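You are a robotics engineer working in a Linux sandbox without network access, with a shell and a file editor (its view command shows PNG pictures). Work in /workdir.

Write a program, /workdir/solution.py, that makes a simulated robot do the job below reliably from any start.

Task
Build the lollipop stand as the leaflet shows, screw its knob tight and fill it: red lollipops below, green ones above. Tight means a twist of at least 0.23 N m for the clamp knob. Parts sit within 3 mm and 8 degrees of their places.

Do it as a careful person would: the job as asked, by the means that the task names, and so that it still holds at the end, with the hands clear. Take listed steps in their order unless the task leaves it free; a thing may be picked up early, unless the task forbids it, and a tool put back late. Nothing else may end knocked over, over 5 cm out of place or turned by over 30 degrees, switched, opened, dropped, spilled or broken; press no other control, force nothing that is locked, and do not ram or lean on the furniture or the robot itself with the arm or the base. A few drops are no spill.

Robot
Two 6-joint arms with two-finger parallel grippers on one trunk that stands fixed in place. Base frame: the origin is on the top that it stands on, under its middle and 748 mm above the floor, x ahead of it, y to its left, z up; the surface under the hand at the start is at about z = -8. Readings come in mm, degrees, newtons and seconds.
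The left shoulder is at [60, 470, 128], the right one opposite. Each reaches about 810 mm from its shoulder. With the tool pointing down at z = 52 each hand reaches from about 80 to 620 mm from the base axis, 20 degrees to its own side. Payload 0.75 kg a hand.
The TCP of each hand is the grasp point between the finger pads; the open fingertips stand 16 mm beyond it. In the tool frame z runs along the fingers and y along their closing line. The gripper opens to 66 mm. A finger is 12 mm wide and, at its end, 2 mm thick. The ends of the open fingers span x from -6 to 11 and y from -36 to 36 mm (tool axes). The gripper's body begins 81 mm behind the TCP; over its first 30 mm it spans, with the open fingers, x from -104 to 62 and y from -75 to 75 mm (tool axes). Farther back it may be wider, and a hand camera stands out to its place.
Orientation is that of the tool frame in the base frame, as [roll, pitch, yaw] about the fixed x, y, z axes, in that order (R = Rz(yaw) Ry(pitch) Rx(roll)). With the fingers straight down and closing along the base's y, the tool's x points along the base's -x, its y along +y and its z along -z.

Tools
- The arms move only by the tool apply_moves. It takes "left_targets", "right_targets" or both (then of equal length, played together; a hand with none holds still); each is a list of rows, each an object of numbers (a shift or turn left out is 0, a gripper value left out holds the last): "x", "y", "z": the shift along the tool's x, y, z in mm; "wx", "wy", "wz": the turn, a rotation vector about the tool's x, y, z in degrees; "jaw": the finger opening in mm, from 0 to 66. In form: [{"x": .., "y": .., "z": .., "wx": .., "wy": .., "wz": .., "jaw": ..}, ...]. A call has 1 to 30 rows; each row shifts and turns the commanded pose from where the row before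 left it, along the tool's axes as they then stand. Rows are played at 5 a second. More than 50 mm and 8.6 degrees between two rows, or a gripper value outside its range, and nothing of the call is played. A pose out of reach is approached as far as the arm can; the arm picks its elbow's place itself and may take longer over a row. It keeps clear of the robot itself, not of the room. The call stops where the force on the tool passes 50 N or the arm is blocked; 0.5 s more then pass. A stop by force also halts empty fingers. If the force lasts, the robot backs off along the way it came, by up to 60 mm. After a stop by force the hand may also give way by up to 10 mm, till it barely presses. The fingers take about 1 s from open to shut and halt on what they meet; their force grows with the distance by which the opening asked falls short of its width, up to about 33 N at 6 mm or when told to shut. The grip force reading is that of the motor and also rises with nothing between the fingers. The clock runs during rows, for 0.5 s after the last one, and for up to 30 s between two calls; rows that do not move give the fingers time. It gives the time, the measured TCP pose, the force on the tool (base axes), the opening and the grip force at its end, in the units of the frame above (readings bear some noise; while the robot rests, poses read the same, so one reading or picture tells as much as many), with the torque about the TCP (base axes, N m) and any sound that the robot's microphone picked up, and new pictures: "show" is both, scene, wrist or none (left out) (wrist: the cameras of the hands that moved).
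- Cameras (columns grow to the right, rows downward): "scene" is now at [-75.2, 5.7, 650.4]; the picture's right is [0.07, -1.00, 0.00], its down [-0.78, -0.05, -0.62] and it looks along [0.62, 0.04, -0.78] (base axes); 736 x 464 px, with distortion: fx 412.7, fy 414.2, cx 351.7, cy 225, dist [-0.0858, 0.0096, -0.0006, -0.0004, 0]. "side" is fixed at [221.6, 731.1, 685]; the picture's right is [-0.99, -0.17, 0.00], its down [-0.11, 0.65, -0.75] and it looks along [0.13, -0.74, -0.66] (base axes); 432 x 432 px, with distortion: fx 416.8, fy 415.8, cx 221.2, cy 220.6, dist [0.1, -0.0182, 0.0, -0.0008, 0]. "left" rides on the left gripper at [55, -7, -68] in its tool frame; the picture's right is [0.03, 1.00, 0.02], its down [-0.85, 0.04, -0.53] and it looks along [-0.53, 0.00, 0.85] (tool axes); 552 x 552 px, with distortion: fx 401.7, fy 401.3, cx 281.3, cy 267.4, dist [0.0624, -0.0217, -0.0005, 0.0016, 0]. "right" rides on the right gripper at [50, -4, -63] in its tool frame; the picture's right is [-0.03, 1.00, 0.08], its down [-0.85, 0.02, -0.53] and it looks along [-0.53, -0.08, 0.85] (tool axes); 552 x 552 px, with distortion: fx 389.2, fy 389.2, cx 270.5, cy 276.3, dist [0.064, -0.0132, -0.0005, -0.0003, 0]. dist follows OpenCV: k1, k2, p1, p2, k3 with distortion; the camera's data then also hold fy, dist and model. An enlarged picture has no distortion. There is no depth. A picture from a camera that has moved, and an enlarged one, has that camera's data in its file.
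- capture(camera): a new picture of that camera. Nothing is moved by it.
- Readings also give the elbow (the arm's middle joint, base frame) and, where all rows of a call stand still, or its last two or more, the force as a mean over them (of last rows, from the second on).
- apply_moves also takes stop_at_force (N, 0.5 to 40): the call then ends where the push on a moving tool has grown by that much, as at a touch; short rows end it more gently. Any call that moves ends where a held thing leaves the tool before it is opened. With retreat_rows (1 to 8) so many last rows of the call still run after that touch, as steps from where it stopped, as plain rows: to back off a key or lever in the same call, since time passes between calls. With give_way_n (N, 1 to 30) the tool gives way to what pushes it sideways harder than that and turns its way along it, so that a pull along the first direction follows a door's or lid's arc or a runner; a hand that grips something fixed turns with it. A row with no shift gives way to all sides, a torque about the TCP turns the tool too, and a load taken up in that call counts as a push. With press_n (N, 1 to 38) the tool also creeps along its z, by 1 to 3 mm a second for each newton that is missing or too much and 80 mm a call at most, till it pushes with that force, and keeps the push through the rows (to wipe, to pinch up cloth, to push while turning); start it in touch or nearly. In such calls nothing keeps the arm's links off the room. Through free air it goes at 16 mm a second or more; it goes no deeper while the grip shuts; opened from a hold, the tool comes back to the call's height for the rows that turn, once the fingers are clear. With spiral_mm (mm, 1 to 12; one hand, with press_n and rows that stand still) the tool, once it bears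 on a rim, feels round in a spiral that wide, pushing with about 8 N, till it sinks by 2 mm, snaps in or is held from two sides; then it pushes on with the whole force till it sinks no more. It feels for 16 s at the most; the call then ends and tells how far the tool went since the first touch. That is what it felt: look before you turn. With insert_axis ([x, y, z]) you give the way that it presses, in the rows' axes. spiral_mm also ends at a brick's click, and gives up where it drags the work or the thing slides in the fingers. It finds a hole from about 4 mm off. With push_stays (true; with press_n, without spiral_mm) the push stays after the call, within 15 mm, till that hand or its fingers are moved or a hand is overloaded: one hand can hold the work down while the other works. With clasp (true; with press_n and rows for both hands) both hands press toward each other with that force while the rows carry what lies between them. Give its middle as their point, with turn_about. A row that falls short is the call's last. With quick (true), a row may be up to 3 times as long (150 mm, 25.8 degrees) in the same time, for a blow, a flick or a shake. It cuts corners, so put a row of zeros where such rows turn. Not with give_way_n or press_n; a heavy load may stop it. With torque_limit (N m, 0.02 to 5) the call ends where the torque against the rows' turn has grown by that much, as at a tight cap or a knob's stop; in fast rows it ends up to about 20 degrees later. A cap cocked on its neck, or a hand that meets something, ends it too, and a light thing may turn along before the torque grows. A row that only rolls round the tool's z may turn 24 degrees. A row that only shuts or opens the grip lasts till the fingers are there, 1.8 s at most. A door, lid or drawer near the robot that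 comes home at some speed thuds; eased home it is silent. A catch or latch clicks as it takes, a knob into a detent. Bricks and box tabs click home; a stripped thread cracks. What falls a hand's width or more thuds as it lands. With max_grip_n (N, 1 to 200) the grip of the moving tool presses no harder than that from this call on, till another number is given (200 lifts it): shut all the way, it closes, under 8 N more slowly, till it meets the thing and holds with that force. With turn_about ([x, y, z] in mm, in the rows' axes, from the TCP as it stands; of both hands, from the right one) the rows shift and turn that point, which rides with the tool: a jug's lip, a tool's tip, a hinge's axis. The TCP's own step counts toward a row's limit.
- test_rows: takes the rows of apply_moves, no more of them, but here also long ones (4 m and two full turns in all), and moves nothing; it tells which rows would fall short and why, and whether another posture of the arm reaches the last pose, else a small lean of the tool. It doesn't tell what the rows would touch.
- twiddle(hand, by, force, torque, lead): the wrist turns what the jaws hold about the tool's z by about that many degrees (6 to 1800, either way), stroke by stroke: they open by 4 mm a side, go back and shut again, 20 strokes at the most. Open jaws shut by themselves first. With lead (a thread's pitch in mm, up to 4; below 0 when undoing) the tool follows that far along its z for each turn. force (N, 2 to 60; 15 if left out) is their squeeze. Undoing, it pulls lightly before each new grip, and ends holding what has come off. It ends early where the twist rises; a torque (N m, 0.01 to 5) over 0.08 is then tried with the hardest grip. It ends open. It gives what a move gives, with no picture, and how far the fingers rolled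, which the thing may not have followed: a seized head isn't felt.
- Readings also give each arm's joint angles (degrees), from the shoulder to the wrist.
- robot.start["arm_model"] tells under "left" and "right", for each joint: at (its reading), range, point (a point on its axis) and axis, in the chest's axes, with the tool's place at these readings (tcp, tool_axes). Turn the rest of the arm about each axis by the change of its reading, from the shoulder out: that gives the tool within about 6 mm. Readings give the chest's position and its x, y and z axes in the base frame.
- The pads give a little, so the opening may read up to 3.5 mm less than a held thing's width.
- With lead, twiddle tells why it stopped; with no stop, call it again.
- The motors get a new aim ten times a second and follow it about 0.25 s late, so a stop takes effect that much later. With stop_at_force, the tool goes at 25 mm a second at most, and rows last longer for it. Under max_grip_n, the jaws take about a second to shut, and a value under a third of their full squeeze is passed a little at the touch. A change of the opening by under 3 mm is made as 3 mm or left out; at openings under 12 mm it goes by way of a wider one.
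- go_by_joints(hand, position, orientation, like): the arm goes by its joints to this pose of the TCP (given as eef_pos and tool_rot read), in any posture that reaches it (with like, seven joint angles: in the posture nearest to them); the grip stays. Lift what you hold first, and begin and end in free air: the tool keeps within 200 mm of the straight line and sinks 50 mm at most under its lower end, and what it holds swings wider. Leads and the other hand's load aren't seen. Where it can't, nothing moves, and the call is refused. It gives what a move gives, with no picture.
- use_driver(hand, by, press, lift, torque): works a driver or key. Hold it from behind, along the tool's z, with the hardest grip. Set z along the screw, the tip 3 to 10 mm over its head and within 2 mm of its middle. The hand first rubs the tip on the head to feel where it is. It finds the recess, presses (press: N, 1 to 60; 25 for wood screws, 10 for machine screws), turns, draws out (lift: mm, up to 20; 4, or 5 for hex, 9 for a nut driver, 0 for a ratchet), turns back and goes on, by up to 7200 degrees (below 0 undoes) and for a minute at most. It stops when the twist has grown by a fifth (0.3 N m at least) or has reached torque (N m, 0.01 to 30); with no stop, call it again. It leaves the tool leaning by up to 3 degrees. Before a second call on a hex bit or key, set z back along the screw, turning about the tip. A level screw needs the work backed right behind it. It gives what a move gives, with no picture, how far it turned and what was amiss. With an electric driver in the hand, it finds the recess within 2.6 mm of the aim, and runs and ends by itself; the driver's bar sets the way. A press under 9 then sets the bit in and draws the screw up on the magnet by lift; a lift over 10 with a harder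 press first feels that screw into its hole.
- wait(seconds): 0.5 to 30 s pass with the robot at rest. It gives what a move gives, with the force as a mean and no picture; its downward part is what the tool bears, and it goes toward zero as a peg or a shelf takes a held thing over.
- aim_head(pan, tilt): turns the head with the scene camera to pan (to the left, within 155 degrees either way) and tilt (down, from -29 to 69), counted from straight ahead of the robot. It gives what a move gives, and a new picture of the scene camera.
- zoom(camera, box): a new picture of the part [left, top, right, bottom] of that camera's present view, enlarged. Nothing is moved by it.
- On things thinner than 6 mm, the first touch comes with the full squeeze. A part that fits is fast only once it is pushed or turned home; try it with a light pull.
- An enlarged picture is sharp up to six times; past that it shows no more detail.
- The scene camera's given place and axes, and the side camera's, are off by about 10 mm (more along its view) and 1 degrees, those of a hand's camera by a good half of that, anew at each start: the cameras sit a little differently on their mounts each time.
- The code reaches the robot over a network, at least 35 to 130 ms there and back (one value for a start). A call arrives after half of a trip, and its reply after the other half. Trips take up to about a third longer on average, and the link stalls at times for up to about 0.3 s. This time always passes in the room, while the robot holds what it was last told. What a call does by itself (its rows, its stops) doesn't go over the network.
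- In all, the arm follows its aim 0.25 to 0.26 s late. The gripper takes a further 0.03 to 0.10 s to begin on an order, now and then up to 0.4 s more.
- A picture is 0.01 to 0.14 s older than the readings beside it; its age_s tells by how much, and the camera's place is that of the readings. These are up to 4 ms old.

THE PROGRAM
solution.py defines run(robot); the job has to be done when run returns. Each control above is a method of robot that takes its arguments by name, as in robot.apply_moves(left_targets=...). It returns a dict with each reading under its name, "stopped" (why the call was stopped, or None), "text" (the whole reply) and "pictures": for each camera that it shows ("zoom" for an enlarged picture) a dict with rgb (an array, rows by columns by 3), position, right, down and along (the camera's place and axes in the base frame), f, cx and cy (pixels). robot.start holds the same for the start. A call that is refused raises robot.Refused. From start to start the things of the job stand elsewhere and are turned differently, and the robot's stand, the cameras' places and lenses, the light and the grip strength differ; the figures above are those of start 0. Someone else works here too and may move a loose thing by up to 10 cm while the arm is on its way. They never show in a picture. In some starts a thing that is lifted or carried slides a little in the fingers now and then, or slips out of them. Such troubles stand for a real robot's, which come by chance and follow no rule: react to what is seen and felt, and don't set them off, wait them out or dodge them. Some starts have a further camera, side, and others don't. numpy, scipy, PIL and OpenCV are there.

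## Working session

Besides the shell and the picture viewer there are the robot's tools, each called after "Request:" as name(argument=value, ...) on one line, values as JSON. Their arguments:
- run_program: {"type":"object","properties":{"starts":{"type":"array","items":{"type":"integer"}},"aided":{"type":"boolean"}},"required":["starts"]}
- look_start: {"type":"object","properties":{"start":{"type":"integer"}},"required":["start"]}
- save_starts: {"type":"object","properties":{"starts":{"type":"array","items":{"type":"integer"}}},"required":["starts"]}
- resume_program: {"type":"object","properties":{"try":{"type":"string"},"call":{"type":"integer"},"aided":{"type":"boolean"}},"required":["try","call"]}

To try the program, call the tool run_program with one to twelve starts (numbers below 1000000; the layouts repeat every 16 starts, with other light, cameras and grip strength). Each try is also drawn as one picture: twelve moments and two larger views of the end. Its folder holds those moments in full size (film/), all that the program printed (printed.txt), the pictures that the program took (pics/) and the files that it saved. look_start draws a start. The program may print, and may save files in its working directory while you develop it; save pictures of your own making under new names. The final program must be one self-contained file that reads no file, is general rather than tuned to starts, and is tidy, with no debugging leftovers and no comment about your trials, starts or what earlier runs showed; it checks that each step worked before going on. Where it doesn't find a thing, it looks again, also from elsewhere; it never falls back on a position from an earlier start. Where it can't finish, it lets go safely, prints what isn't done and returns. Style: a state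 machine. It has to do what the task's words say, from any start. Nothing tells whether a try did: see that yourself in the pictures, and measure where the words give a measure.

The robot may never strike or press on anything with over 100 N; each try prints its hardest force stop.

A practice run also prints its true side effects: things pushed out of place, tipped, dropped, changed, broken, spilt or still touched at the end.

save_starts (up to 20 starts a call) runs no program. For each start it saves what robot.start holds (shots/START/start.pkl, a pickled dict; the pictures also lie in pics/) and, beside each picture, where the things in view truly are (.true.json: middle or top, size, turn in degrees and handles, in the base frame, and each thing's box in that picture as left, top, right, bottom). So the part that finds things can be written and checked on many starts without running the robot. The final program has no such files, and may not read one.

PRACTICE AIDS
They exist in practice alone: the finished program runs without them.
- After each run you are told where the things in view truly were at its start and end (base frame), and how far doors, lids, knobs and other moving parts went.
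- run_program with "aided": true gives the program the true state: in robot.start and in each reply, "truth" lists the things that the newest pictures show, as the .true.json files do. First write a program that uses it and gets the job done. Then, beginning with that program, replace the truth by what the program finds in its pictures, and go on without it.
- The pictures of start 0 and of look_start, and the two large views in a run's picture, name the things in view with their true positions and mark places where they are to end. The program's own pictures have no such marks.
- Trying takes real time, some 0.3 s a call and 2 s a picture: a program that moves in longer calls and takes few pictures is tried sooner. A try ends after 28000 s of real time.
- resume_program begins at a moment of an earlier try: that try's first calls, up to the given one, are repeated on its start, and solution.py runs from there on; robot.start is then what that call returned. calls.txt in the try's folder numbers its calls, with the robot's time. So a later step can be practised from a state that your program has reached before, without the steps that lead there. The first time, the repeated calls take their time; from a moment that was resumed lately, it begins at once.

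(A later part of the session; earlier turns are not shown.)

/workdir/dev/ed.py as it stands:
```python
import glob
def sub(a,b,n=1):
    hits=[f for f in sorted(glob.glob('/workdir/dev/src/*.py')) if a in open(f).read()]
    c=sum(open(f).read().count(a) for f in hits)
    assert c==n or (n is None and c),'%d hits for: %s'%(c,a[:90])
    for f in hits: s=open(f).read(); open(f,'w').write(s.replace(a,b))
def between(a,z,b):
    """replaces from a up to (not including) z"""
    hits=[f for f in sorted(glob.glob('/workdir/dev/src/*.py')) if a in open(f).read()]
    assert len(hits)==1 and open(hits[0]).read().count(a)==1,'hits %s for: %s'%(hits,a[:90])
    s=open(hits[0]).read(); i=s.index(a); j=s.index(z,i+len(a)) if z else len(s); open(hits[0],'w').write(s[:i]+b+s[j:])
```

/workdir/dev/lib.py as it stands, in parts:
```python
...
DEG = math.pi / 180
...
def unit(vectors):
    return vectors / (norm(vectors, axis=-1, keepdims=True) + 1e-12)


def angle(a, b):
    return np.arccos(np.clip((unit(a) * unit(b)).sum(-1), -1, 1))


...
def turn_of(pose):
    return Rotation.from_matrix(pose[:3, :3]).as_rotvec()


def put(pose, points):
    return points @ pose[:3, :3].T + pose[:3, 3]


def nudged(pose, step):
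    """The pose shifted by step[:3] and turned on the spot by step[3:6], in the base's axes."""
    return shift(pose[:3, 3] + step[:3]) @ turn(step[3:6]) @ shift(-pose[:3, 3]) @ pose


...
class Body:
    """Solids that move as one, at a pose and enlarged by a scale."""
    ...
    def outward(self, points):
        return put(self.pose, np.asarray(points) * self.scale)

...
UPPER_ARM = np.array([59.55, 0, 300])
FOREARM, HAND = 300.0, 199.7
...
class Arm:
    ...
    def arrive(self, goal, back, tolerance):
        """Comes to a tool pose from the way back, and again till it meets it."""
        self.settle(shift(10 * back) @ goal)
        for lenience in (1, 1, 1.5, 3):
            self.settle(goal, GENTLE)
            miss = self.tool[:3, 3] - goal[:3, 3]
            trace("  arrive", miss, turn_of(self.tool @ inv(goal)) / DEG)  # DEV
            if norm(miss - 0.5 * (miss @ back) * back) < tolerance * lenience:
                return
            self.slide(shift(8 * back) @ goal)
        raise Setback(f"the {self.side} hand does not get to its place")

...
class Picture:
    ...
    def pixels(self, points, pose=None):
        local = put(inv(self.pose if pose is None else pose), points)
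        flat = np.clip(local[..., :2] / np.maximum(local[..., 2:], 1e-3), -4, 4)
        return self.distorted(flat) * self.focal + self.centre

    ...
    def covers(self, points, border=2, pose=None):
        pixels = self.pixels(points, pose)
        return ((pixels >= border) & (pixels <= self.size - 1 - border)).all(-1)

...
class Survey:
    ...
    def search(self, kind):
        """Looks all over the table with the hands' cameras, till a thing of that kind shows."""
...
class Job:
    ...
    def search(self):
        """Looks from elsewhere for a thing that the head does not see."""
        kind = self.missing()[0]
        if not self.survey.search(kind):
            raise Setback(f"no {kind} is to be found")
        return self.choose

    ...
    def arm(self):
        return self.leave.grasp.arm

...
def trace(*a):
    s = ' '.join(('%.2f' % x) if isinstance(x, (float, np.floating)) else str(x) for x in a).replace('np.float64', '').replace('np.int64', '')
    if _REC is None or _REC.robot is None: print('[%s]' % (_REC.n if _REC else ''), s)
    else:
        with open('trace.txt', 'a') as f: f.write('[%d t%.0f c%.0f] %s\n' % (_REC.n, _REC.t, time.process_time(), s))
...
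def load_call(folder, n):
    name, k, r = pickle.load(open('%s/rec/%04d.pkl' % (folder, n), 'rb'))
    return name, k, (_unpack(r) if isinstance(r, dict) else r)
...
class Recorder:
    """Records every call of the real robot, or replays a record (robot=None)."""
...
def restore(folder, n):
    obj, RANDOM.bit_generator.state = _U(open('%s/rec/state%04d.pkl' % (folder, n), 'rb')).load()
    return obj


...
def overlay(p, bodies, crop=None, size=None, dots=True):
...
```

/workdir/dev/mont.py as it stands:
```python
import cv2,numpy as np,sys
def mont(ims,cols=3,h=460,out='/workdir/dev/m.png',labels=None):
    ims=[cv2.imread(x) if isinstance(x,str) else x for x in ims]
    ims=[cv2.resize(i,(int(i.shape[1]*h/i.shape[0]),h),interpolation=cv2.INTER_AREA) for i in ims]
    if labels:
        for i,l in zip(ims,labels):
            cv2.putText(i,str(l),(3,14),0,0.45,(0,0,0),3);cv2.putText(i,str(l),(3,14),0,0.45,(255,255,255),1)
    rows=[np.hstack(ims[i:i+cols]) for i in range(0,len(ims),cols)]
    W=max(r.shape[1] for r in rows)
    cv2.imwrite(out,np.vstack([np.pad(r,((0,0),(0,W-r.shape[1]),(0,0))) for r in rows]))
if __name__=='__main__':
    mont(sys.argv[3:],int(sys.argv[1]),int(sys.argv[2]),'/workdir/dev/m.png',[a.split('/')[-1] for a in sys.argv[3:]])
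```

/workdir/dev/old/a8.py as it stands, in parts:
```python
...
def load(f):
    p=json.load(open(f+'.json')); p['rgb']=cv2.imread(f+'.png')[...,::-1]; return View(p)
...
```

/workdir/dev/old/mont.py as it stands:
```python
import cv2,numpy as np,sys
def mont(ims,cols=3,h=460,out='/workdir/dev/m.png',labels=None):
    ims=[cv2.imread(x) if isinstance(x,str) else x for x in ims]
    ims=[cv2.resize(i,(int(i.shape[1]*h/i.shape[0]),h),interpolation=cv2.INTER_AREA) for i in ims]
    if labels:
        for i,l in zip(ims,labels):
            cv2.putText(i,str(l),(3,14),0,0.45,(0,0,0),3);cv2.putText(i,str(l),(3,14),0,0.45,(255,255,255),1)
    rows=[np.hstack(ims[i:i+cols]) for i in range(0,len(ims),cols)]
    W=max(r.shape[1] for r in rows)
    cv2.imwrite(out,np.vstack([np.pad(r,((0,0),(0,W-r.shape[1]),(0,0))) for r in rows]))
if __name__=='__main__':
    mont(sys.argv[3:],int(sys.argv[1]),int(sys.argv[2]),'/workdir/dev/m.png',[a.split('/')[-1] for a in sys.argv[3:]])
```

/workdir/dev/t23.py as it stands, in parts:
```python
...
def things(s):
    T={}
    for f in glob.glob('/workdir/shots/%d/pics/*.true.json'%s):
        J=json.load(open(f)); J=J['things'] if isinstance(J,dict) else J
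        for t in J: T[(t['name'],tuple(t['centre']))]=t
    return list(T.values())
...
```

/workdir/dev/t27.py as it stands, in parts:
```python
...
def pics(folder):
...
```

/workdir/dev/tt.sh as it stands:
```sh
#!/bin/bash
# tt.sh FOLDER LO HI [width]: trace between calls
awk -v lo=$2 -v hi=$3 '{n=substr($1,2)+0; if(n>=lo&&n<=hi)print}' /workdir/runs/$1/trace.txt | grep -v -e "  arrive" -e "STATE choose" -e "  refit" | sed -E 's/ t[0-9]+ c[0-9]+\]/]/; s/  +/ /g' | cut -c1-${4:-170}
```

```bash
cd /workdir/dev && cat > t35.py <<'EOF'
import pickle,lib
from lib import *
A=pickle.load(open('lag.pkl','rb'))
def rad(j3):
    u=norm(UPPER_ARM); c=math.atan2(UPPER_ARM[0],UPPER_ARM[2]); return np.sqrt(u*u+FOREARM**2+2*u*FOREARM*np.cos(j3*DEG-c))
dr=rad(A[:,5])-rad(A[:,5]-A[:,11])
for s in np.unique(A[:,0]):
    for side in (0,1):
        k=(A[:,0]==s)&(A[:,2]==side)
        print(int(s),side,'by time',np.array([np.median(dr[k&(A[:,1]//200==i)]) if (k&(A[:,1]//200==i)).sum()>5 else np.nan for i in range(7)]).round(1),
          'by J3',np.array([np.median(dr[k&(A[:,5]>=a)&(A[:,5]<b)]) if (k&(A[:,5]>=a)&(A[:,5]<b)).sum()>3 else np.nan for a,b in ((20,35),(35,45),(45,55),(55,70),(70,88),(92,130))]).round(1))
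k=(A[:,0]==138)&(A[:,2]==1)&(A[:,1]<330)&(A[:,1]>240)
for a,d in zip(A[k],dr[k]): print(int(a[1]),a[3:9].round(0),a[9:].round(1),round(d,1))
EOF
python3 t35.py
```

```text
1 0 by time [-0.3 -2.3 -3.1 -2.6 -1.8 -0.5 -2.9] by J3 [ nan  nan  0.4 -0.1 -3.  -2.3]
1 1 by time [ 1.  -0.6  1.4  1.2  0.1  1.7 -0.3] by J3 [ 1.1  0.   1.  -0.4  1.2 -0.9]
2 0 by time [-1.9 -1.4 -2.  -2.2 -1.7 -1.4 -3.4] by J3 [ nan -1.4 -1.3 -1.3 -1.4 -2.1]
2 1 by time [-1.7 -1.9 -2.9 -2.8 -1.6 -1.7 -1.6] by J3 [ nan -1.5  nan -1.5 -2.8 -2. ]
8 0 by time [-1.7 -2.2 -0.6 -3.3 -1.7 -1.9 -1.7] by J3 [-1.  -1.9 -1.3 -1.6 -1.1 -2.7]
8 1 by time [-1.2 -3.5 -3.9 -3.6 -3.1 -2.3 -3.2] by J3 [ nan -2.1 -2.6 -1.7 -4.  -3.9]
12 0 by time [-3.3 -2.5 -3.2 -3.  -3.  -2.8 -3.4] by J3 [ nan -2.8 -1.8 -3.1 -3.1 -3.2]
12 1 by time [ 1.8 -0.   1.2  0.7  1.1  1.1  0.6] by J3 [nan 1.1 0.6 1.3 1.6 0.4]
14 0 by time [0.1 1.1 2.8 1.7 1.8 2.4 0.9] by J3 [nan nan 2.3 4.5 2.9 1.1]
14 1 by time [2.2 1.6 1.3 1.2 1.2 2.9 1.9] by J3 [2.3 1.8 1.2 1.9 1.4 1.8]
105 0 by time [-2.5 -2.4 -1.8 -1.8 -1.4  nan  nan] by J3 [ nan  nan -1.  -1.9 -0.8 -2.6]
105 1 by time [-1.1 -0.4 -0.3 -0.9 -0.8 -2.7  nan] by J3 [ nan -0.1 -0.8 -0.9 -1.7 -0.8]
115 0 by time [-1.1 -2.2  1.5  nan  0.3  2.4  0.4] by J3 [ nan  1.2 -1.7  0.1  0.4  0.1]
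115 1 by time [1.7 1.2 1.5 1.4 1.8 2.2 1.8] by J3 [nan 1.6 1.3 3.3 2.2 1.2]
138 0 by time [2.7 2.6 4.6 nan nan nan nan] by J3 [nan nan nan 3.3 3.2 2.5]
138 1 by time [nan 3.4 3.5 nan nan nan nan] by J3 [3.6 3.4 nan nan nan 3.2]
251 [-13. -24. 130.  22.  73. -53.] [ 1.   0.7 -0.3  0.3 -0.4  0.9] 1.3
255 [-13. -24. 130.  22.  73. -53.] [ 1.3  0.6 -0.4 -0.  -0.3  1.4] 1.6
257 [ 18.  -0. 117.  -2.  62.  21.] [-0.   1.3 -1.8 -0.1  0.6  0.2] 7.6
259 [ 18.   5. 122.  -2.  53.  21.] [ 0.2  1.2 -0.7 -0.1  0.3  0. ] 3.2
260 [ 18.   6. 121.  -2.  51.  21.] [ 0.3  1.  -1.4 -0.2  0.1  0.1] 5.9
261 [ 18.   4. 121.  -2.  53.  22.] [ 0.2 -0.1 -1.2 -0.2  0.4  0.1] 5.3
262 [ 18.   6. 122.  -2.  51.  21.] [ 0.1  1.3 -0.7  0.   0.2 -0.2] 3.0
263 [ 18.   6. 122.  -2.  51.  21.] [ 0.1  1.3 -0.8  0.2  0.4 -0.3] 3.5
264 [ 18.  -1. 117.  -2.  61.  21.] [ 0.1  0.1 -1.4 -0.2  0.4  0.4] 5.7
266 [ 67.  41.  29.  -2. 109.  -7.] [-0.1  2.6 -3.7 -0.2  1.9 -0.2] 3.3
275 [ 68.  37.  35.  -3. 106.  -7.] [-0.2  1.2 -3.4 -0.2  1.7 -0.5] 3.9
276 [ 67.  40.  37.  -3. 104.  -7.] [-0.5  2.  -2.  -0.1  0.8 -0.3] 2.4
277 [ 67.  40.  33.  -2. 106.  -7.] [-0.5  2.3 -4.  -0.1  1.9 -0.3] 4.4
278 [ 67.  37.  37.  -3. 104.  -7.] [-0.3  0.5 -2.3 -0.1  1.  -0.5] 2.8
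279 [ 67.  40.  33.  -3. 106.  -7.] [-0.3  2.8 -4.4  0.   2.  -0.6] 4.9
280 [ 67.  38.  37.  -3. 104.  -7.] [-0.4  0.7 -2.5 -0.1  1.  -0.6] 3.1
281 [ 67.  40.  33.  -3. 106.  -8.] [-0.5  2.8 -4.  -0.2  1.8 -0.5] 4.3
282 [ 67.  38.  37.  -3. 104.  -7.] [-0.4  0.6 -2.1 -0.   1.1 -0.4] 2.6
283 [ 67.  40.  33.  -3. 107.  -7.] [-0.2  2.3 -3.2  0.   1.5 -0.2] 3.4
284 [ 67.  42.  30.  -3. 109.  -8.] [-0.3  2.5 -3.4 -0.1  1.7 -0.5] 3.2
288 [  0. -25.  89.  -2. 100.   4.] [ 0.8  0.2 -0.2 -0.3 -0.1  0.8] 0.6
302 [ 68.  40.  32.  -3. 107.  -7.] [-0.6  2.8 -3.6  0.   1.4 -0.7] 3.6
311 [ 68.  35.  39.  -3. 103.  -7.] [-0.4  0.7 -2.3 -0.1  1.1 -0.3] 3.0
312 [ 67.  37.  41.  -3. 101.  -7.] [-0.4  2.8 -2.9 -0.1  1.6 -0.4] 4.1
313 [ 67.  38.  37.  -3. 104.  -7.] [-0.4  2.3 -3.  -0.1  1.5 -0.3] 3.8
314 [ 67.  36.  41.  -3. 102.  -7.] [-0.3  1.  -2.6  0.1  1.1 -0.2] 3.6
315 [ 67.  38.  37.  -3. 104.  -7.] [-0.3  2.6 -3.8 -0.1  1.8 -0.4] 4.8
316 [ 68.  36.  41.  -3. 102.  -7.] [-0.4  1.3 -3.1  0.   1.7 -0.2] 4.4
317 [ 67.  38.  37.  -3. 104.  -7.] [-0.5  2.4 -3.1  0.1  1.5 -0.4] 3.8
318 [ 67.  36.  41.  -3. 102.  -7.] [-0.4  0.7 -2.1 -0.1  0.8 -0.6] 2.9
319 [ 67.  38.  37.  -3. 104.  -7.] [-0.4  2.4 -3.1 -0.1  1.3 -0.7] 3.9
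320 [ 67.  39.  35.  -3. 107.  -8.] [-0.4  2.4 -3.1  0.1  1.5 -0.6] 3.6
324 [  0. -25.  89.  -2. 100.   4.] [ 0.1  0.4 -0.5  0.   0.1  0.3] 1.8
```

```bash
cd /workdir/dev && grep -n "shoulder\|command\|anchor" src/60_calibration.py; cat > t36.py <<'EOF'
import sys,lib,glob
from lib import *
for f in sorted(glob.glob('/workdir/runs/025_*')):
    S=sorted(int(p[-8:-4]) for p in glob.glob(f+'/rec/state*.pkl'))
    R=lib.Recorder(None,f,0); job=lib.restore(f,S[1])
    print(f[-9:],[ (a.shoulder[:3,3]-a.nominal[:3,3], turn_of(a.shoulder)/DEG) for a in job.rig.arms])
    for m in range(1,12):
        nm,k,r=lib.load_call(f,m)
        if nm=='go_by_joints': h=k['hand']; print('   ',h,np.array(r[h+'_eef_pos'])-k['position'],(np.array(r[h+'_tool_rot'])-k['orientation']+180)%360-180, r['text'].split('\n')[-1][-150:])
EOF
python3 t36.py | sed 's/array//g'
```

```text
10:    its camera's pose and its shoulder's pose (2 x 18), then the head camera's pose (6), the
57:            joints, camera, shoulder = unknowns[:36].reshape(2, 3, 6)[self.rig.arms.index(arm)]
58:            cameras.append(nudged(arm.shoulder, shoulder) @ inv(arm.shoulder)
94:        for arm, (joints, camera, shoulder) in zip(self.rig.arms, best[:36].reshape(2, 3, 6)):
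96:            arm.camera, arm.shoulder = nudged(arm.camera, camera), nudged(arm.shoulder, shoulder)
97:            trace(arm.side, joints / DEG, camera[:3], camera[3:] / DEG, shoulder[:3])  # DEV
25_start1 [(([-1.8 , -3.22, -0.12]), ([ 0.2 , -0.08, -0.02])), (([-0.79, -0.33, -0.11]), ([-0.07,  0.35,  0.  ]))]
    left [ 0.84 -0.06 -6.57] [-0.06 -1.2  -0.  ] head pan, tilt: [-0.1, 59.9]
    right [-1.23 -0.   -6.65] [ 0.   -1.31 -0.  ] head pan, tilt: [-0.1, 59.9]
_start105 [(([2.89, 0.02, 0.27]), ([ 0.07, -0.28, -0.  ])), (([ 2.95, -1.09, -1.59]), ([ 0.13,  0.21, -0.01]))]
    left [-0.06 -0.33 -7.91] [-0.91 -1.05 -0.1 ] head pan, tilt: [-0.1, 60.0]
    right [  0.34   1.01 -12.22] [ 1.33 -0.93  0.01] head pan, tilt: [-0.1, 60.0]
_start115 [(([-2.85, -3.74, -2.46]), ([ 0.36, -0.02, -0.01])), (([-3.6 ,  0.16, -0.99]), ([-0.03, -0.2 ,  0.  ]))]
    left [-0.62  0.75 -8.86] [-0.86 -1.19  0.  ] head pan, tilt: [0.1, 60.0]
    right [ -0.11   0.27 -12.94] [ 1.45 -1.13  0.01] head pan, tilt: [0.1, 60.0]
5_start12 [(([ 2.95, -0.52,  1.46]), ([ 0.01, -0.41,  0.  ])), (([-1.58, -0.11, -0.76]), ([-0.31,  0.21,  0.  ]))]
    left [ 0.76 -1.28 -7.62] [-0.95 -0.88 -0.01] head pan, tilt: [0.1, 60.0]
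    right [  0.26   0.7  -11.1 ] [ 1.3  -1.02  0.01] head pan, tilt: [0.1, 60.0]
_start138 [(([-3.03,  0.45, -2.59]), ([-0.18, -0.02,  0.  ])), (([-4.1 , -1.82, -1.21]), ([ 0.08, -0.01, -0.01]))]
    left [ -0.16  -0.86 -10.32] [-1.05 -1.09 -0.01] head pan, tilt: [0.0, 60.0]
    right [  0.2    0.33 -10.52] [ 1.17 -0.99  0.  ] head pan, tilt: [0.0, 60.0]
5_start14 [(([-5.84, -1.34,  1.8 ]), ([ 0.17, -0.36, -0.01])), (([-4.17,  0.91, -0.67]), ([ 0.05,  0.03, -0.  ]))]
    left [-0.08 -0.8  -9.06] [-1.06 -0.94 -0.01] head pan, tilt: [0.1, 60.1]
    right [ 0.88  1.16 -9.79] [ 1.12 -0.97  0.01] head pan, tilt: [0.1, 60.1]
25_start2 [(([ 2.33, -0.2 ,  0.44]), ([ 0.34,  0.08, -0.  ])), (([ 0.62,  1.93, -0.65]), ([0.02, 0.01, 0.  ]))]
    left [-0.21  0.02 -9.65] [-1.1  -0.96 -0.  ] head pan, tilt: [0.1, 60.0]
    right [ -0.03   0.07 -11.59] [ 1.46 -1.11  0.01] head pan, tilt: [0.1, 60.0]
25_start8 [(([ 1.58, -0.47,  1.23]), ([ 0.18,  0.  , -0.  ])), (([0.94, 2.96, 0.23]), ([-0.18, -0.06,  0.01]))]
    left [ -0.13  -0.18 -12.19] [-1.49 -1.12 -0.01] head pan, tilt: [0.0, 60.0]
    right [ 0.39  0.88 -8.94] [ 1.05 -0.94  0.01] head pan, tilt: [0.0, 60.0]
```

```bash
cd /workdir/dev && cat > e.py <<'EOF'
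from ed import *
sub("""            arm.camera, arm.shoulder = nudged(arm.camera, camera), nudged(arm.shoulder, shoulder)
""","""            arm.camera, arm.shoulder = nudged(arm.camera, camera), nudged(arm.shoulder, shoulder)
            arm.command = None
""")
sub("for lenience in (1, 1, 1.5, 3):","for limit in (tolerance, tolerance, 1.5 * tolerance, 3.5):")
sub("< tolerance * lenience:","< limit:")
EOF
python3 e.py; grep -n "grip \|SETBACK\|plan green" ../runs/025_start1/trace.txt | sed -E 's/ t[0-9]+ c[0-9]+\]/]/; s/  +/ /g; s/array//g' | cut -c1-330 | tail -28
```

```text
62:[185] grip 28.70 29.51 33.20
109:[251] grip 24.40 26.38 33.20
155:[315] grip 29.30 29.51 32.40
196:[374] grip 28.70 28.92 32.90
210:[401] grip 28.10 28.92 33.00
244:[447] grip 12.50 12.12 33.60
310:[720] grip 22.90 23.45 5.10
356:[790] grip 23.50 23.45 5.20
396:[840] grip 22.90 23.45 5.00
437:[907] grip 22.60 23.45 5.70
474:[955] plan green takes 1 direct 0.02 tried 0 ('left', (0.02), ([161., 167., 4.]), ([-0.12, -0.62, -0.78])) ('left', (0.0), ([328., 104., 168.]), ([ 0.69, -0.19, -0.7 ])) axis [-0.64 -0.31 -0.7 ] width 23.45 way [ 0. 0. 50.]
478:[962] grip 23.80 23.45 5.50
520:[1020] plan green takes 23 direct 0.94 tried 1.25 ('left', (0.0), ([418., 239., 19.]), ([ 0.19, -0.02, -0.98])) ('left', (0.0), ([142., 143., 6.]), ([-0., -0., -1.])) axis [-0.99 -0. -0.16] width 3.32 way [ 0. 0. 50.]
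524:[1028] grip 2.00 3.32 6.90
536:[1050] plan green takes 1 direct 0.12 tried 0 ('left', (0.12), ([589., 422., 5.]), ([ 0.58, 0.18, -0.79])) ('left', (0.0), ([293., 139., 168.]), ([ 0.69, -0.19, -0.7 ])) axis [ 0.64 0.31 -0.7 ] width 23.45 way [ 0. 0. 50.]
541:[1059] grip 23.80 23.45 4.90
578:[1109] plan green takes 6 direct inf tried 5.25 ('left', (1.34), ([584., 149., 6.]), ([ 0.68, -0.2 , -0.7 ])) ('left', (0.0), ([ 166., -111., 6.]), ([-0.18, -0.19, -0.97])) axis [0.99 0. 0.1 ] width 23.45 way [ 0. 0. 50.]
583:[1118] grip 22.90 23.45 4.90
595:[1138] plan green takes 4 direct 0.10 tried 0 ('right', (0.1), ([140., 142., 5.]), ([ 0.22, 0.56, -0.8 ])) ('right', (0.01), ([293., 70., 168.]), ([ 0.68, 0. , -0.73])) axis [ 0.68 0. -0.73] width 23.45 way [ 0. 0. 50.]
600:[1150] grip 17.10 23.45 6.10
601:[1151] SETBACK the fingers did not close on the green
612:[1168] plan green takes 1 direct 0.18 tried 0 ('right', (0.18), ([ 165., -112., 5.]), ([ 0.41, 0.47, -0.78])) ('right', (0.01), ([293., 70., 168.]), ([ 0.68, 0. , -0.73])) axis [-0.68 -0. -0.73] width 23.45 way [ 0. 0. 50.]
618:[1182] grip 23.20 23.45 2.50
662:[1252] plan green takes 2 direct 0.12 tried 0 ('left', (0.12), ([140., 143., 3.]), ([ 0.15, 0.33, -0.93])) ('left', (0.0), ([259., 104., 168.]), ([ 0.91, 0.01, -0.41])) axis [-0.91 -0. -0.41] width 23.45 way [ 0. 0. 50.]
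667:[1264] grip 17.40 23.45 4.40
668:[1265] SETBACK the fingers did not close on the green
679:[1278] plan green takes 3 direct 0.00 tried 0 ('left', (0.0), ([143., 142., 5.]), ([ 0. , 0.62, -0.79])) ('left', (0.0), ([259., 104., 168.]), ([ 0.69, -0.19, -0.7 ])) axis [-0.64 -0.31 -0.7 ] width 23.45 way [ 0. 0. 50.]
684:[1287] grip 18.60 23.45 5.30
```

```bash
cd /workdir/dev && ./tt.sh 025_start1 1010 1052 200; ls ../runs/025_start1/dbg | awk '$1>="1010"' | tr '\n' ' '; cd ../runs/025_start1/dbg; python3 /workdir/dev/mont.py 2 300 1020_inspect.jpg 10[23]*_pregrasp.jpg 1138_inspect.jpg 114*_pregrasp.jpg 1252_inspect.jpg 1278_inspect.jpg
```

```text
[1013] stand [-0.05 0.02 0. ] 0.15 0.62
[1013] STATE inspect
[1014] view left 1 0.97
[1017] view left 2 0.92
[1020] head green [418.32 238.85 18.47] [0.98 0.98 0.99]
[1020] inspect green [417.6 238.57 18.71] [-1.22 -0.77 2.14] [ 0.93 -0.09 0.35] 0.84 -4.75 3 0.70
[1020] STATE plan
[1020] plan green takes 23 direct 0.94 tried 1.25 ('left', (0.0), array([418., 239., 19.]), array([ 0.19, -0.02, -0.98])) ('left', (0.0), array([142., 143., 6.]), array([-0., -0., -1.])) axis [-0.99 -
[1020] STATE pick
[1025] pre-grasp [0.03 0.18 0. ] 0.66
[1028] grip 2.00 3.32 6.90
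[1029] STATE lay
[1037] STATE look
[1042] stand [0. 0. 0.] -0.01 0.61
[1043] find green [139.97 142.85 4.46] [ 0.05 -0.57 -0.82] 0.35
[1043] STATE inspect
[1044] view left 1 0.95
[1047] view left 2 0.83
[1050] head green [588.28 421.62 4.47] [0.97 1. 0.98]
[1050] inspect green [589.08 422.09 5.05] [ 0.3 -0.02 0.7 ] [-0.99 0.02 0.17] 4.67 136.74 3 0.55
[1050] STATE plan
[1050] plan green takes 1 direct 0.12 tried 0 ('left', (0.12), array([589., 422., 5.]), array([ 0.58, 0.18, -0.79])) ('left', (0.0), array([293., 139., 168.]), array([ 0.69, -0.19, -0.7 ])) axis [ 0.6
[1050] STATE pick
1020_inspect.jpg 1025_pregrasp.jpg 1050_inspect.jpg 1054_pregrasp.jpg 1072_measured.jpg 1086_measured.jpg 1094_measured.jpg 1109_inspect.jpg 1113_pregrasp.jpg 1138_inspect.jpg 1145_pregrasp.jpg 1168_inspect.jpg 1175_pregrasp.jpg 1199_measured.jpg 1228_measured.jpg 1237_measured.jpg 1252_inspect.jpg 1259_pregrasp.jpg 1278_inspect.jpg 1282_pregrasp.jpg 1300_measured.jpg 1315_measured.jpg 1322_measured.jpg 
```

View /workdir/dev/m.png

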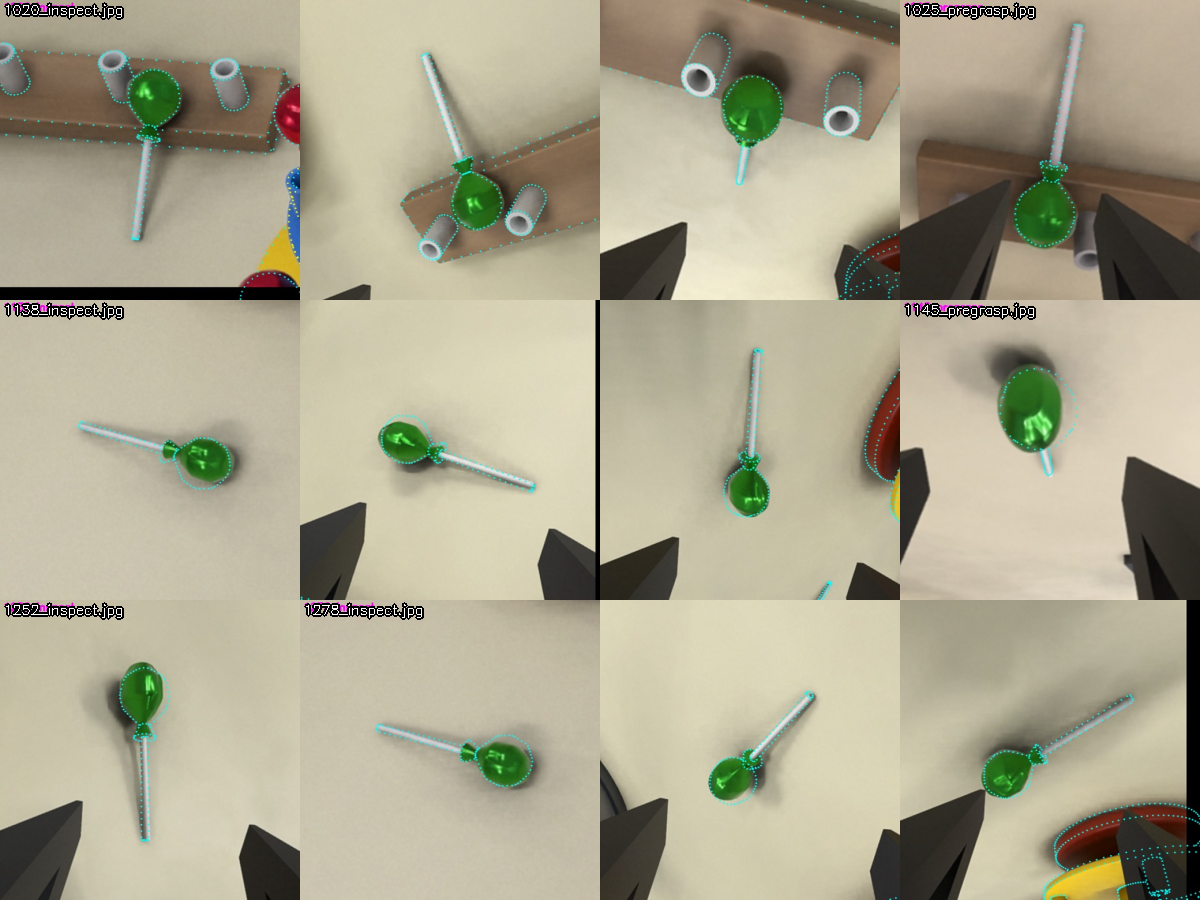

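```bash
cd /workdir/dev && grep -n "SQUEEZE\|max_grip" old/src_1300/*.py | cut -c1-160; for s in 14 115 105; do grep -B3 "SETBACK no hand" ../runs/025_start$s/trace.txt | grep -v STATE | sed -E 's/ t[0-9]+ c[0-9]+\]/]/; s/  +/ /g; s/array//g' | cut -c1-200 | head -8; done; L=""; for s in 14 115 105; do n=$(grep "SETBACK no hand" ../runs/025_start$s/trace.txt | sed -n 2p | cut -d' ' -f1 | tr -d '['); L="$L ../runs/025_start$s/dbg/$(printf %04d $n)_inspect.jpg"; done; python3 mont.py 1 330 $L
```

```text
old/src_1300/90_job.py:5:SQUEEZE = 12    # N for a lollipop, which a hard grip cracks
old/src_1300/90_job.py:155:        arm.grip(0, max_grip_n=SQUEEZE if thing.kind in LOLLIPOPS else 200)
old/src_1300/90_job.py:264:        arm.grip(0, max_grip_n=200)
[1174] inspect green [550.7 -97.52 3.42] [ 2.66 -0.4 -2.61] [-0.24 0.97 -0.01] 7.27 79.02 3 0.72
[1174] plan green takes 0 direct inf tried 0
[1174] SETBACK no hand can take the green where it lies
--
[1259] inspect green [550.24 -97.65 3.71] [-0.46 -0.13 0.29] [-0.24 0.97 0. ] 0.61 79.54 3 0.73
[1259] plan green takes 0 direct inf tried 0
[1259] SETBACK no hand can take the green where it lies
--
[840] inspect red [ 185.47 -416.07 3.62] [-0.32 0.06 0.29] [-0.11 -0.98 0.14] 1.35 -77.98 3 0.68
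[840] plan red takes 0 direct inf tried 0
[840] SETBACK no hand can take the red where it lies
--
[1171] inspect green [65.47 8.06 8.13] [ 2.32 -0.4 4.85] [ 0.56 -0.8 0.2 ] 2.73 -45.92 3 0.52
[1171] plan green takes 0 direct inf tried 0
[1171] SETBACK no hand can take the green where it lies
--
[749] inspect red [ 186.36 -363.85 9.07] [-0.4 0.23 0.53] [0.12 0.98 0.15] 0.62 67.53 3 0.66
[749] plan red takes 0 direct inf tried 0
[749] SETBACK no hand can take the red where it lies
--
[947] inspect red [ 186.25 -364.16 8.81] [-0.11 -0.31 -0.26] [0.12 0.98 0.15] 0.30 67.77 3 0.70
[947] plan red takes 0 direct inf tried 0
[947] SETBACK no hand can take the red where it lies
--
```

View /workdir/dev/m.png

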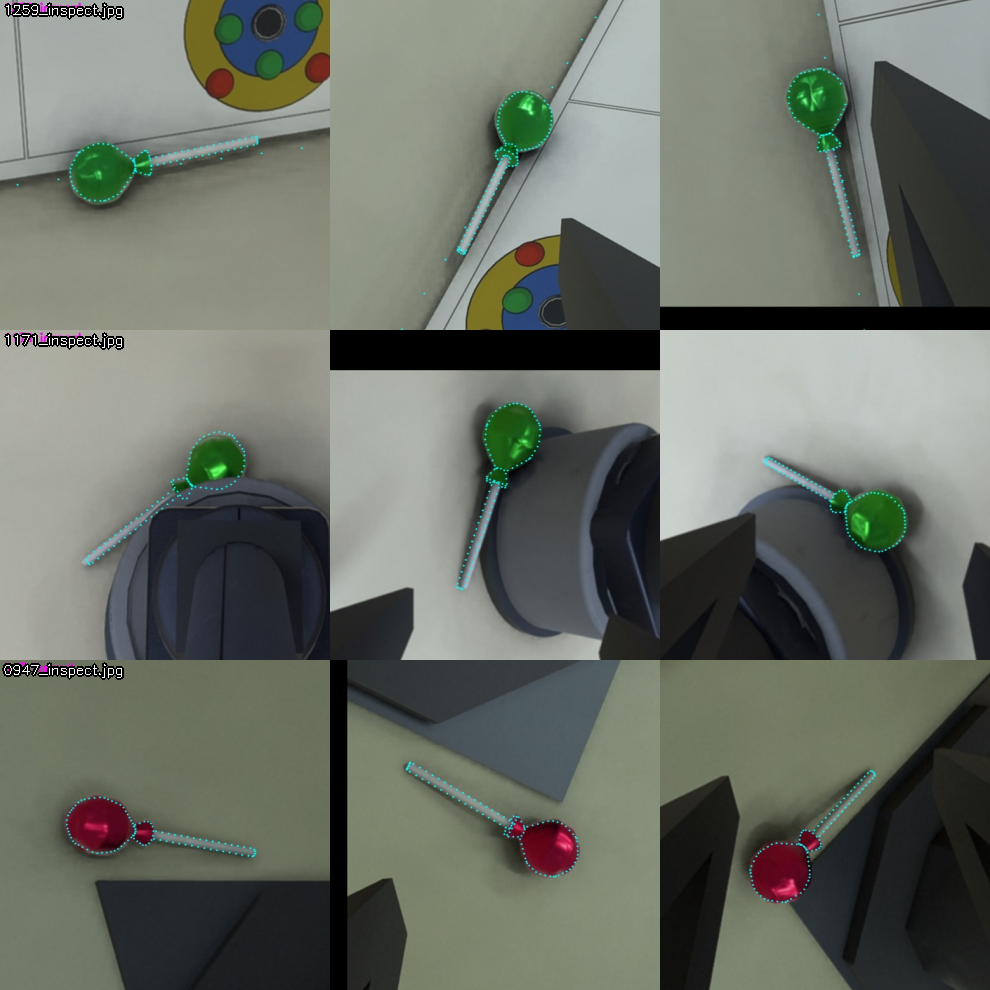

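```bash
cd /workdir/dev && python3 - <<'EOF'
from t23 import things
for t in things(14):
    if t['name'] in('green lollipop','leaflet') and t['centre'][0]>550: print(t)
for t in things(115):
    if t['centre'][0]<60: print(t)
EOF
sed -n 1,201p src/10_geometry.py | grep -n "^def \|^class \|    def " ; sed -n '/^class Crowd/,/^def /p' src/10_geometry.py
```

```text
{'name': 'green lollipop', 'centre': [562.0, -119.0, 4.0], 'size': [25.0, 24.0, 82.0], 'yaw': 15.0, 'tilt': 90, 'foot_top_z': [-9.0, 17.0]}
{'name': 'leaflet', 'centre': [659.0, -42.0, 131.0], 'size': [441.0, 202.0, 278.0], 'yaw': -79.0, 'tilt': 0, 'foot_top_z': [-8.0, 270.0], 'box': [-14, 262, 316, 581]}
{'name': 'green lollipop', 'centre': [47.0, 32.0, 2.0], 'size': [25.0, 23.0, 81.0], 'yaw': 9.0, 'tilt': 81, 'foot_top_z': [-19.0, 24.0]}
3:def unit(vectors):
7:def angle(a, b):
11:def shift(vector):
17:def turn(vector):
23:def turn_of(pose):
27:def put(pose, points):
31:def nudged(pose, step):
36:def pointing(place, axis):
41:def swung(pose, axis):
46:def best_step(score, spread, rounds=7, count=300):
58:class Solid:
61:    def __init__(self, corners, colour=None, margin=0.0):
78:    def outline(self, eye):
90:    def hides(self, eye, points, slack):
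99:def box(x, y, z, colour=None, margin=0.0):
103:def prism(profile, half, colour=None, margin=0.0):
108:def lathe(profile, sides, colour=None, at=(0, 0), margin=0.0):
115:class Body:
118:    def __init__(self, kind, pose, scale=1.0):
122:    def place(self):
126:    def axis(self):
129:    def at(self, pose, growth=1.0):
134:    def outward(self, points):
137:    def inward(self, points):
140:    def rim(self, eye):
146:def joined(bodies):
154:class Crowd:
157:    def __init__(self, bodies, sweep=None):
167:    def gap(self, other, enough):
179:    def hides(self, eye, points, slack=-0.3):
194:def distance(one, other):
class Crowd:
    """Bodies frozen where they are, or swept along a vector, for tests of distance and sight."""

    def __init__(self, bodies, sweep=None):
        self.pieces = [(body, solid) for body in bodies for solid in body.solids
                       if solid.colour != "hole"]
        self.corners = [body.outward(solid.corners) for body, solid in self.pieces]
        if sweep is not None:
            self.corners = [np.vstack([corners, corners + sweep]) for corners in self.corners]
        self.margins = np.array([solid.margin for _, solid in self.pieces])
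        self.low = np.array([corners.min(0) for corners in self.corners]).reshape(-1, 3)
        self.high = np.array([corners.max(0) for corners in self.corners]).reshape(-1, 3)

    def gap(self, other, enough):
        """The least distance to the other crowd less the margins, up to enough."""
        margins = self.margins[:, None] + other.margins
        apart = np.maximum(self.low[:, None] - other.high, other.low - self.high[:, None])
        bounds = norm(np.maximum(apart, 0), axis=2) - margins
        for i, j in zip(*np.nonzero(bounds < enough)):
            if bounds[i, j] < enough:
                enough = min(enough, distance(self.corners[i], other.corners[j]) - margins[i, j])
                if enough < -3:
                    break
        return enough

    def hides(self, eye, points, slack=-0.3):
        """Which of the points the eye cannot see."""
        hidden = np.zeros(len(points), bool)
        if not len(points):
            return hidden
        aim = points.mean(0) - eye
        middles = (self.low + self.high) / 2 - eye
        off = norm(middles - np.clip(middles @ aim / (aim @ aim), 0, 1)[:, None] * aim, axis=1)
        reach = norm(points - eye - aim, axis=1).max() + norm(self.high - self.low, axis=1) / 2
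        for i in np.nonzero(off < reach + slack)[0]:
            body, solid = self.pieces[i]
            hidden |= solid.hides(body.inward(eye), body.inward(points), slack)
        return hidden


def distance(one, other):
```

Request:
save_starts(starts=[140,141,142,143,144,145,146,147,148,149,150,151,152,153,154,155,156,157,158,159])

```text
shots/140: start.pkl, pics/000_scene.true.json, pics/000_right.true.json, pics/000_left.true.json, pics/000_side.true.json
shots/141: start.pkl, pics/000_scene.true.json, pics/000_right.true.json, pics/000_left.true.json, pics/000_side.true.json
shots/142: start.pkl, pics/000_scene.true.json, pics/000_right.true.json, pics/000_left.true.json, pics/000_side.true.json
shots/143: start.pkl, pics/000_scene.true.json, pics/000_right.true.json, pics/000_left.true.json, pics/000_side.true.json
shots/144: start.pkl, pics/000_scene.true.json, pics/000_right.true.json, pics/000_left.true.json, pics/000_side.true.json
shots/145: start.pkl, pics/000_scene.true.json, pics/000_right.true.json, pics/000_left.true.json, pics/000_side.true.json
shots/146: start.pkl, pics/000_scene.true.json, pics/000_right.true.json, pics/000_left.true.json, pics/000_side.true.json
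shots/147: start.pkl, pics/000_scene.true.json, pics/000_right.true.json, pics/000_left.true.json, pics/000_side.true.json
shots/148: start.pkl, pics/000_scene.true.json, pics/000_right.true.json, pics/000_left.true.json, pics/000_side.true.json
shots/149: start.pkl, pics/000_scene.true.json, pics/000_right.true.json, pics/000_left.true.json, pics/000_side.true.json
shots/150: start.pkl, pics/000_scene.true.json, pics/000_right.true.json, pics/000_left.true.json, pics/000_side.true.json
shots/151: start.pkl, pics/000_scene.true.json, pics/000_right.true.json, pics/000_left.true.json, pics/000_side.true.json
shots/152: start.pkl, pics/000_scene.true.json, pics/000_right.true.json, pics/000_left.true.json, pics/000_side.true.json
shots/153: start.pkl, pics/000_scene.true.json, pics/000_right.true.json, pics/000_left.true.json, pics/000_side.true.json
shots/154: start.pkl, pics/000_scene.true.json, pics/000_right.true.json, pics/000_left.true.json, pics/000_side.true.json
shots/155: start.pkl, pics/000_scene.true.json, pics/000_right.true.json, pics/000_left.true.json, pics/000_side.true.json
shots/156: start.pkl, pics/000_scene.true.json, pics/000_right.true.json, pics/000_left.true.json, pics/000_side.true.json
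shots/157: start.pkl, pics/000_scene.true.json, pics/000_right.true.json, pics/000_left.true.json, pics/000_side.true.json
shots/158: start.pkl, pics/000_scene.true.json, pics/000_right.true.json, pics/000_left.true.json, pics/000_side.true.json
shots/159: start.pkl, pics/000_scene.true.json, pics/000_right.true.json, pics/000_left.true.json, pics/000_side.true.json
```

```bash
cd /workdir/dev && sed -n '/^def overlay/,$p' devtools.py | head -50; cat t27.py
```

```text
def overlay(p, bodies, crop=None, size=None, dots=True):
    im=np.ascontiguousarray(p.rgb[...,::-1]); k=1; o=np.zeros(2)
    if crop is not None:
        c,r=crop; u=p.pixels(np.asarray(c,float)); w=r*p.focal[0]/max(put(inv(p.pose),np.asarray(c,float))[2],1); k=size/2/w; o=u-w
        im=cv2.warpAffine(im,np.array([[k,0,-k*o[0]],[0,k,-k*o[1]]]),(size,size),flags=cv2.INTER_CUBIC)
    else: im=im.copy()
    C=Crowd(bodies)
    for b in bodies if dots else []:
        for s in b.solids:
            if not s.colour: continue
            P=b.outward(s.outline(b.inward(p.eye))[0]); P=P[~C.hides(p.eye,P)]
            for u in (p.pixels(P)-o)*k:
                if abs(u).max()<3000: cv2.circle(im,tuple(np.round(u*8).astype(int)),7,(255,255,0) if s.colour!='blue' else (0,255,255),-1,cv2.LINE_AA,3)
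    return im


VERBOSE=False
def show(name, pictures, bodies, ball=None):
    if _REC is None or not pictures: return
    c, r = ball or extent(joined(bodies)); r += 12
    ims = [overlay(p, bodies, (c, r), 520) for p in pictures]
    d = 'dbg' if _REC.robot is not None else '/workdir/dev/dbg'
    os.makedirs(d, exist_ok=True)
    im = np.hstack(ims); cv2.putText(im, '%d %s' % (_REC.n, name), (5, 18), 0, 0.6, (255, 0, 255), 2)
    cv2.imwrite('%s/%04d_%s.jpg' % (d, _REC.n, name), im, [cv2.IMWRITE_JPEG_QUALITY, 92])
def checkpoint(job): pass
def resume(robot, folder, n):
    Recorder(robot, n=n); job = restore('/workdir/runs/' + folder, n)
    for a in job.rig.arms:
        if not hasattr(a, 'nominal'): a.nominal = shift([60, 470 if a.side == 'left' else -470, 127.9])
        if 'left_eef_pos' in robot.start: a.note(robot.start)
    return job
def resume_any(robot, moments):
    """moments: (folder, n); picks the one whose recorded readings are those of robot.start"""
    def miss(m):
        n = m[1]
        while 'left_eef_pos' not in (r := load_call('/workdir/runs/' + m[0], n)[2]): n -= 1
        s = robot.start if 'left_eef_pos' in robot.start else robot.test_rows(left_targets=[{'x': 0}])
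        return sum(norm(np.subtract(r[k], s[k])) for k in ('left_eef_pos', 'right_eef_pos')) if 'left_eef_pos' in s else 0
    here = os.path.basename(os.getcwd()).split('_')[-1]
    moments = [m for m in moments if m[0].split('_')[-1] == here]
    return resume(robot, *(moments[0] if len(moments) == 1 else min(moments, key=miss)))
"""t27.py FOLDER x y z radius count: best recorded hand pictures of a place"""
import sys,lib,glob,re,json
from lib import *
def pics(folder):
    f='/workdir/runs/'+folder; n=int(re.search(r'\[(\d+) [^\n]*STATE choose',open(f+'/trace.txt').read())[1])
    R=lib.Recorder(None,f,n); job=lib.restore(f,n); rig=job.rig
    for a in rig.arms: a.nominal=shift([60, 470 if a.side == 'left' else -470, 127.9])
    for q in sorted(glob.glob(f+'/rec/[0-9]*.pkl')):
        nm,k,r=pickle.load(open(q,'rb'))
        if isinstance(r,str): continue
        if 'left_eef_pos' in r:
            for a in rig.arms: a.note(r)
        if nm in('capture','zoom') and k['camera'] in('left','right'):
            a=rig.arms[k['camera']=='right']
            yield int(q[-8:-4]),Picture(list(lib._unpack(r)['pictures'].values())[0],a.tool@a.camera)
if __name__=='__main__':
  rows=[]
  for spec in sys.argv[1:]:
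    folder,*v=spec.split(','); c=np.array(v[:3],float); rad=float(v[3]); L=[(n,p) for n,p in pics(folder) if p.covers(c[None],40).all()]
    out=[min(L,key=lambda x:norm(x[1].eye-c))]
    while len(out)<4: out.append(max(L,key=lambda x:min(angle(x[1].eye-c,o[1].eye-c) for o in out)))
    ims=[overlay(p,[],(c,rad),360) for n,p in out]
    for im,(n,p) in zip(ims,out): cv2.putText(im,'%d %s'%(n,(p.eye-c).round()),(5,18),0,0.5,(255,0,255),1)
    rows.append(np.hstack(ims))
  cv2.imwrite('m.png',np.vstack(rows))
```

```bash
cd /workdir/dev && cat > t37.py <<'EOF'
"""t37.py FOLDER,x,y,z,r : recorded hand pictures with the room model's wire frame"""
import sys,lib,re,t27
from lib import *
from scipy.spatial import ConvexHull
def wire(im,p,bodies,c,r,size):
    u=p.pixels(np.asarray(c,float)); w=r*p.focal[0]/max(put(inv(p.pose),np.asarray(c,float))[2],1); k=size/2/w; o=u-w
    for b in bodies:
        for s in b.solids:
            P=b.outward(s.corners); H=ConvexHull(P)
            for i,sx in enumerate(H.simplices):
                for j,nb in enumerate(H.neighbors[i]):
                    f1,f2=(H.equations[q,:3]@p.eye+H.equations[q,3]>0 for q in (i,nb))
                    if (f1 or f2) and (f1!=f2 or H.equations[i,:3]@H.equations[nb,:3]<0.8):
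                        a,e=P[np.delete(sx,j)]; L=np.linspace(a,e,int(norm(a-e)/2)+2); L=L[put(inv(p.pose),L)[:,2]>20]
                        for x in (p.pixels(L)-o)*k:
                            if abs(x).max()<3000: cv2.circle(im,tuple(np.round(x*8).astype(int)),5,(0,255,255),-1,cv2.LINE_AA,3)
rows=[]
for spec in sys.argv[1:]:
    folder,*v=spec.split(','); c=np.array(v[:3],float); rad=float(v[3]); L=[(n,p) for n,p in t27.pics(folder) if p.covers(c[None],40).all() and norm(p.eye-c)<330]
    f='/workdir/runs/'+folder; n=int(re.search(r'\[(\d+) [^\n]*STATE choose',open(f+'/trace.txt').read())[1]); rig=lib.restore(f,n).rig
    B=[Body(b.kind,b.pose,b.scale) for b in rig.room[1:]+[t for t in rig.things if t.kind=='leaflet']]; print(rig.level)
    out=[min(L,key=lambda x:unit(x[1].eye-c)[2])]
    while len(out)<3: out.append(max(L,key=lambda x:min(angle(x[1].eye-c,o[1].eye-c) for o in out)))
    ims=[]
    for n,p in out:
        im=overlay(p,[],(c,rad),480); im=(255*(im/255.)**0.6).astype(np.uint8); wire(im,p,B,c,rad,480); cv2.putText(im,'%d %s'%(n,(p.eye-c).round()),(5,18),0,0.5,(255,0,255),1); ims.append(im)
    rows.append(np.hstack(ims))
cv2.imwrite('m.png',np.vstack(rows))
EOF
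python3 t37.py 025_start115,40,10,30,80 025_start105,165,-385,15,70 025_start14,560,-115,5,60
```

```text
-8.514693652142247
-3.3731914212246954
-8.866167817180953
```

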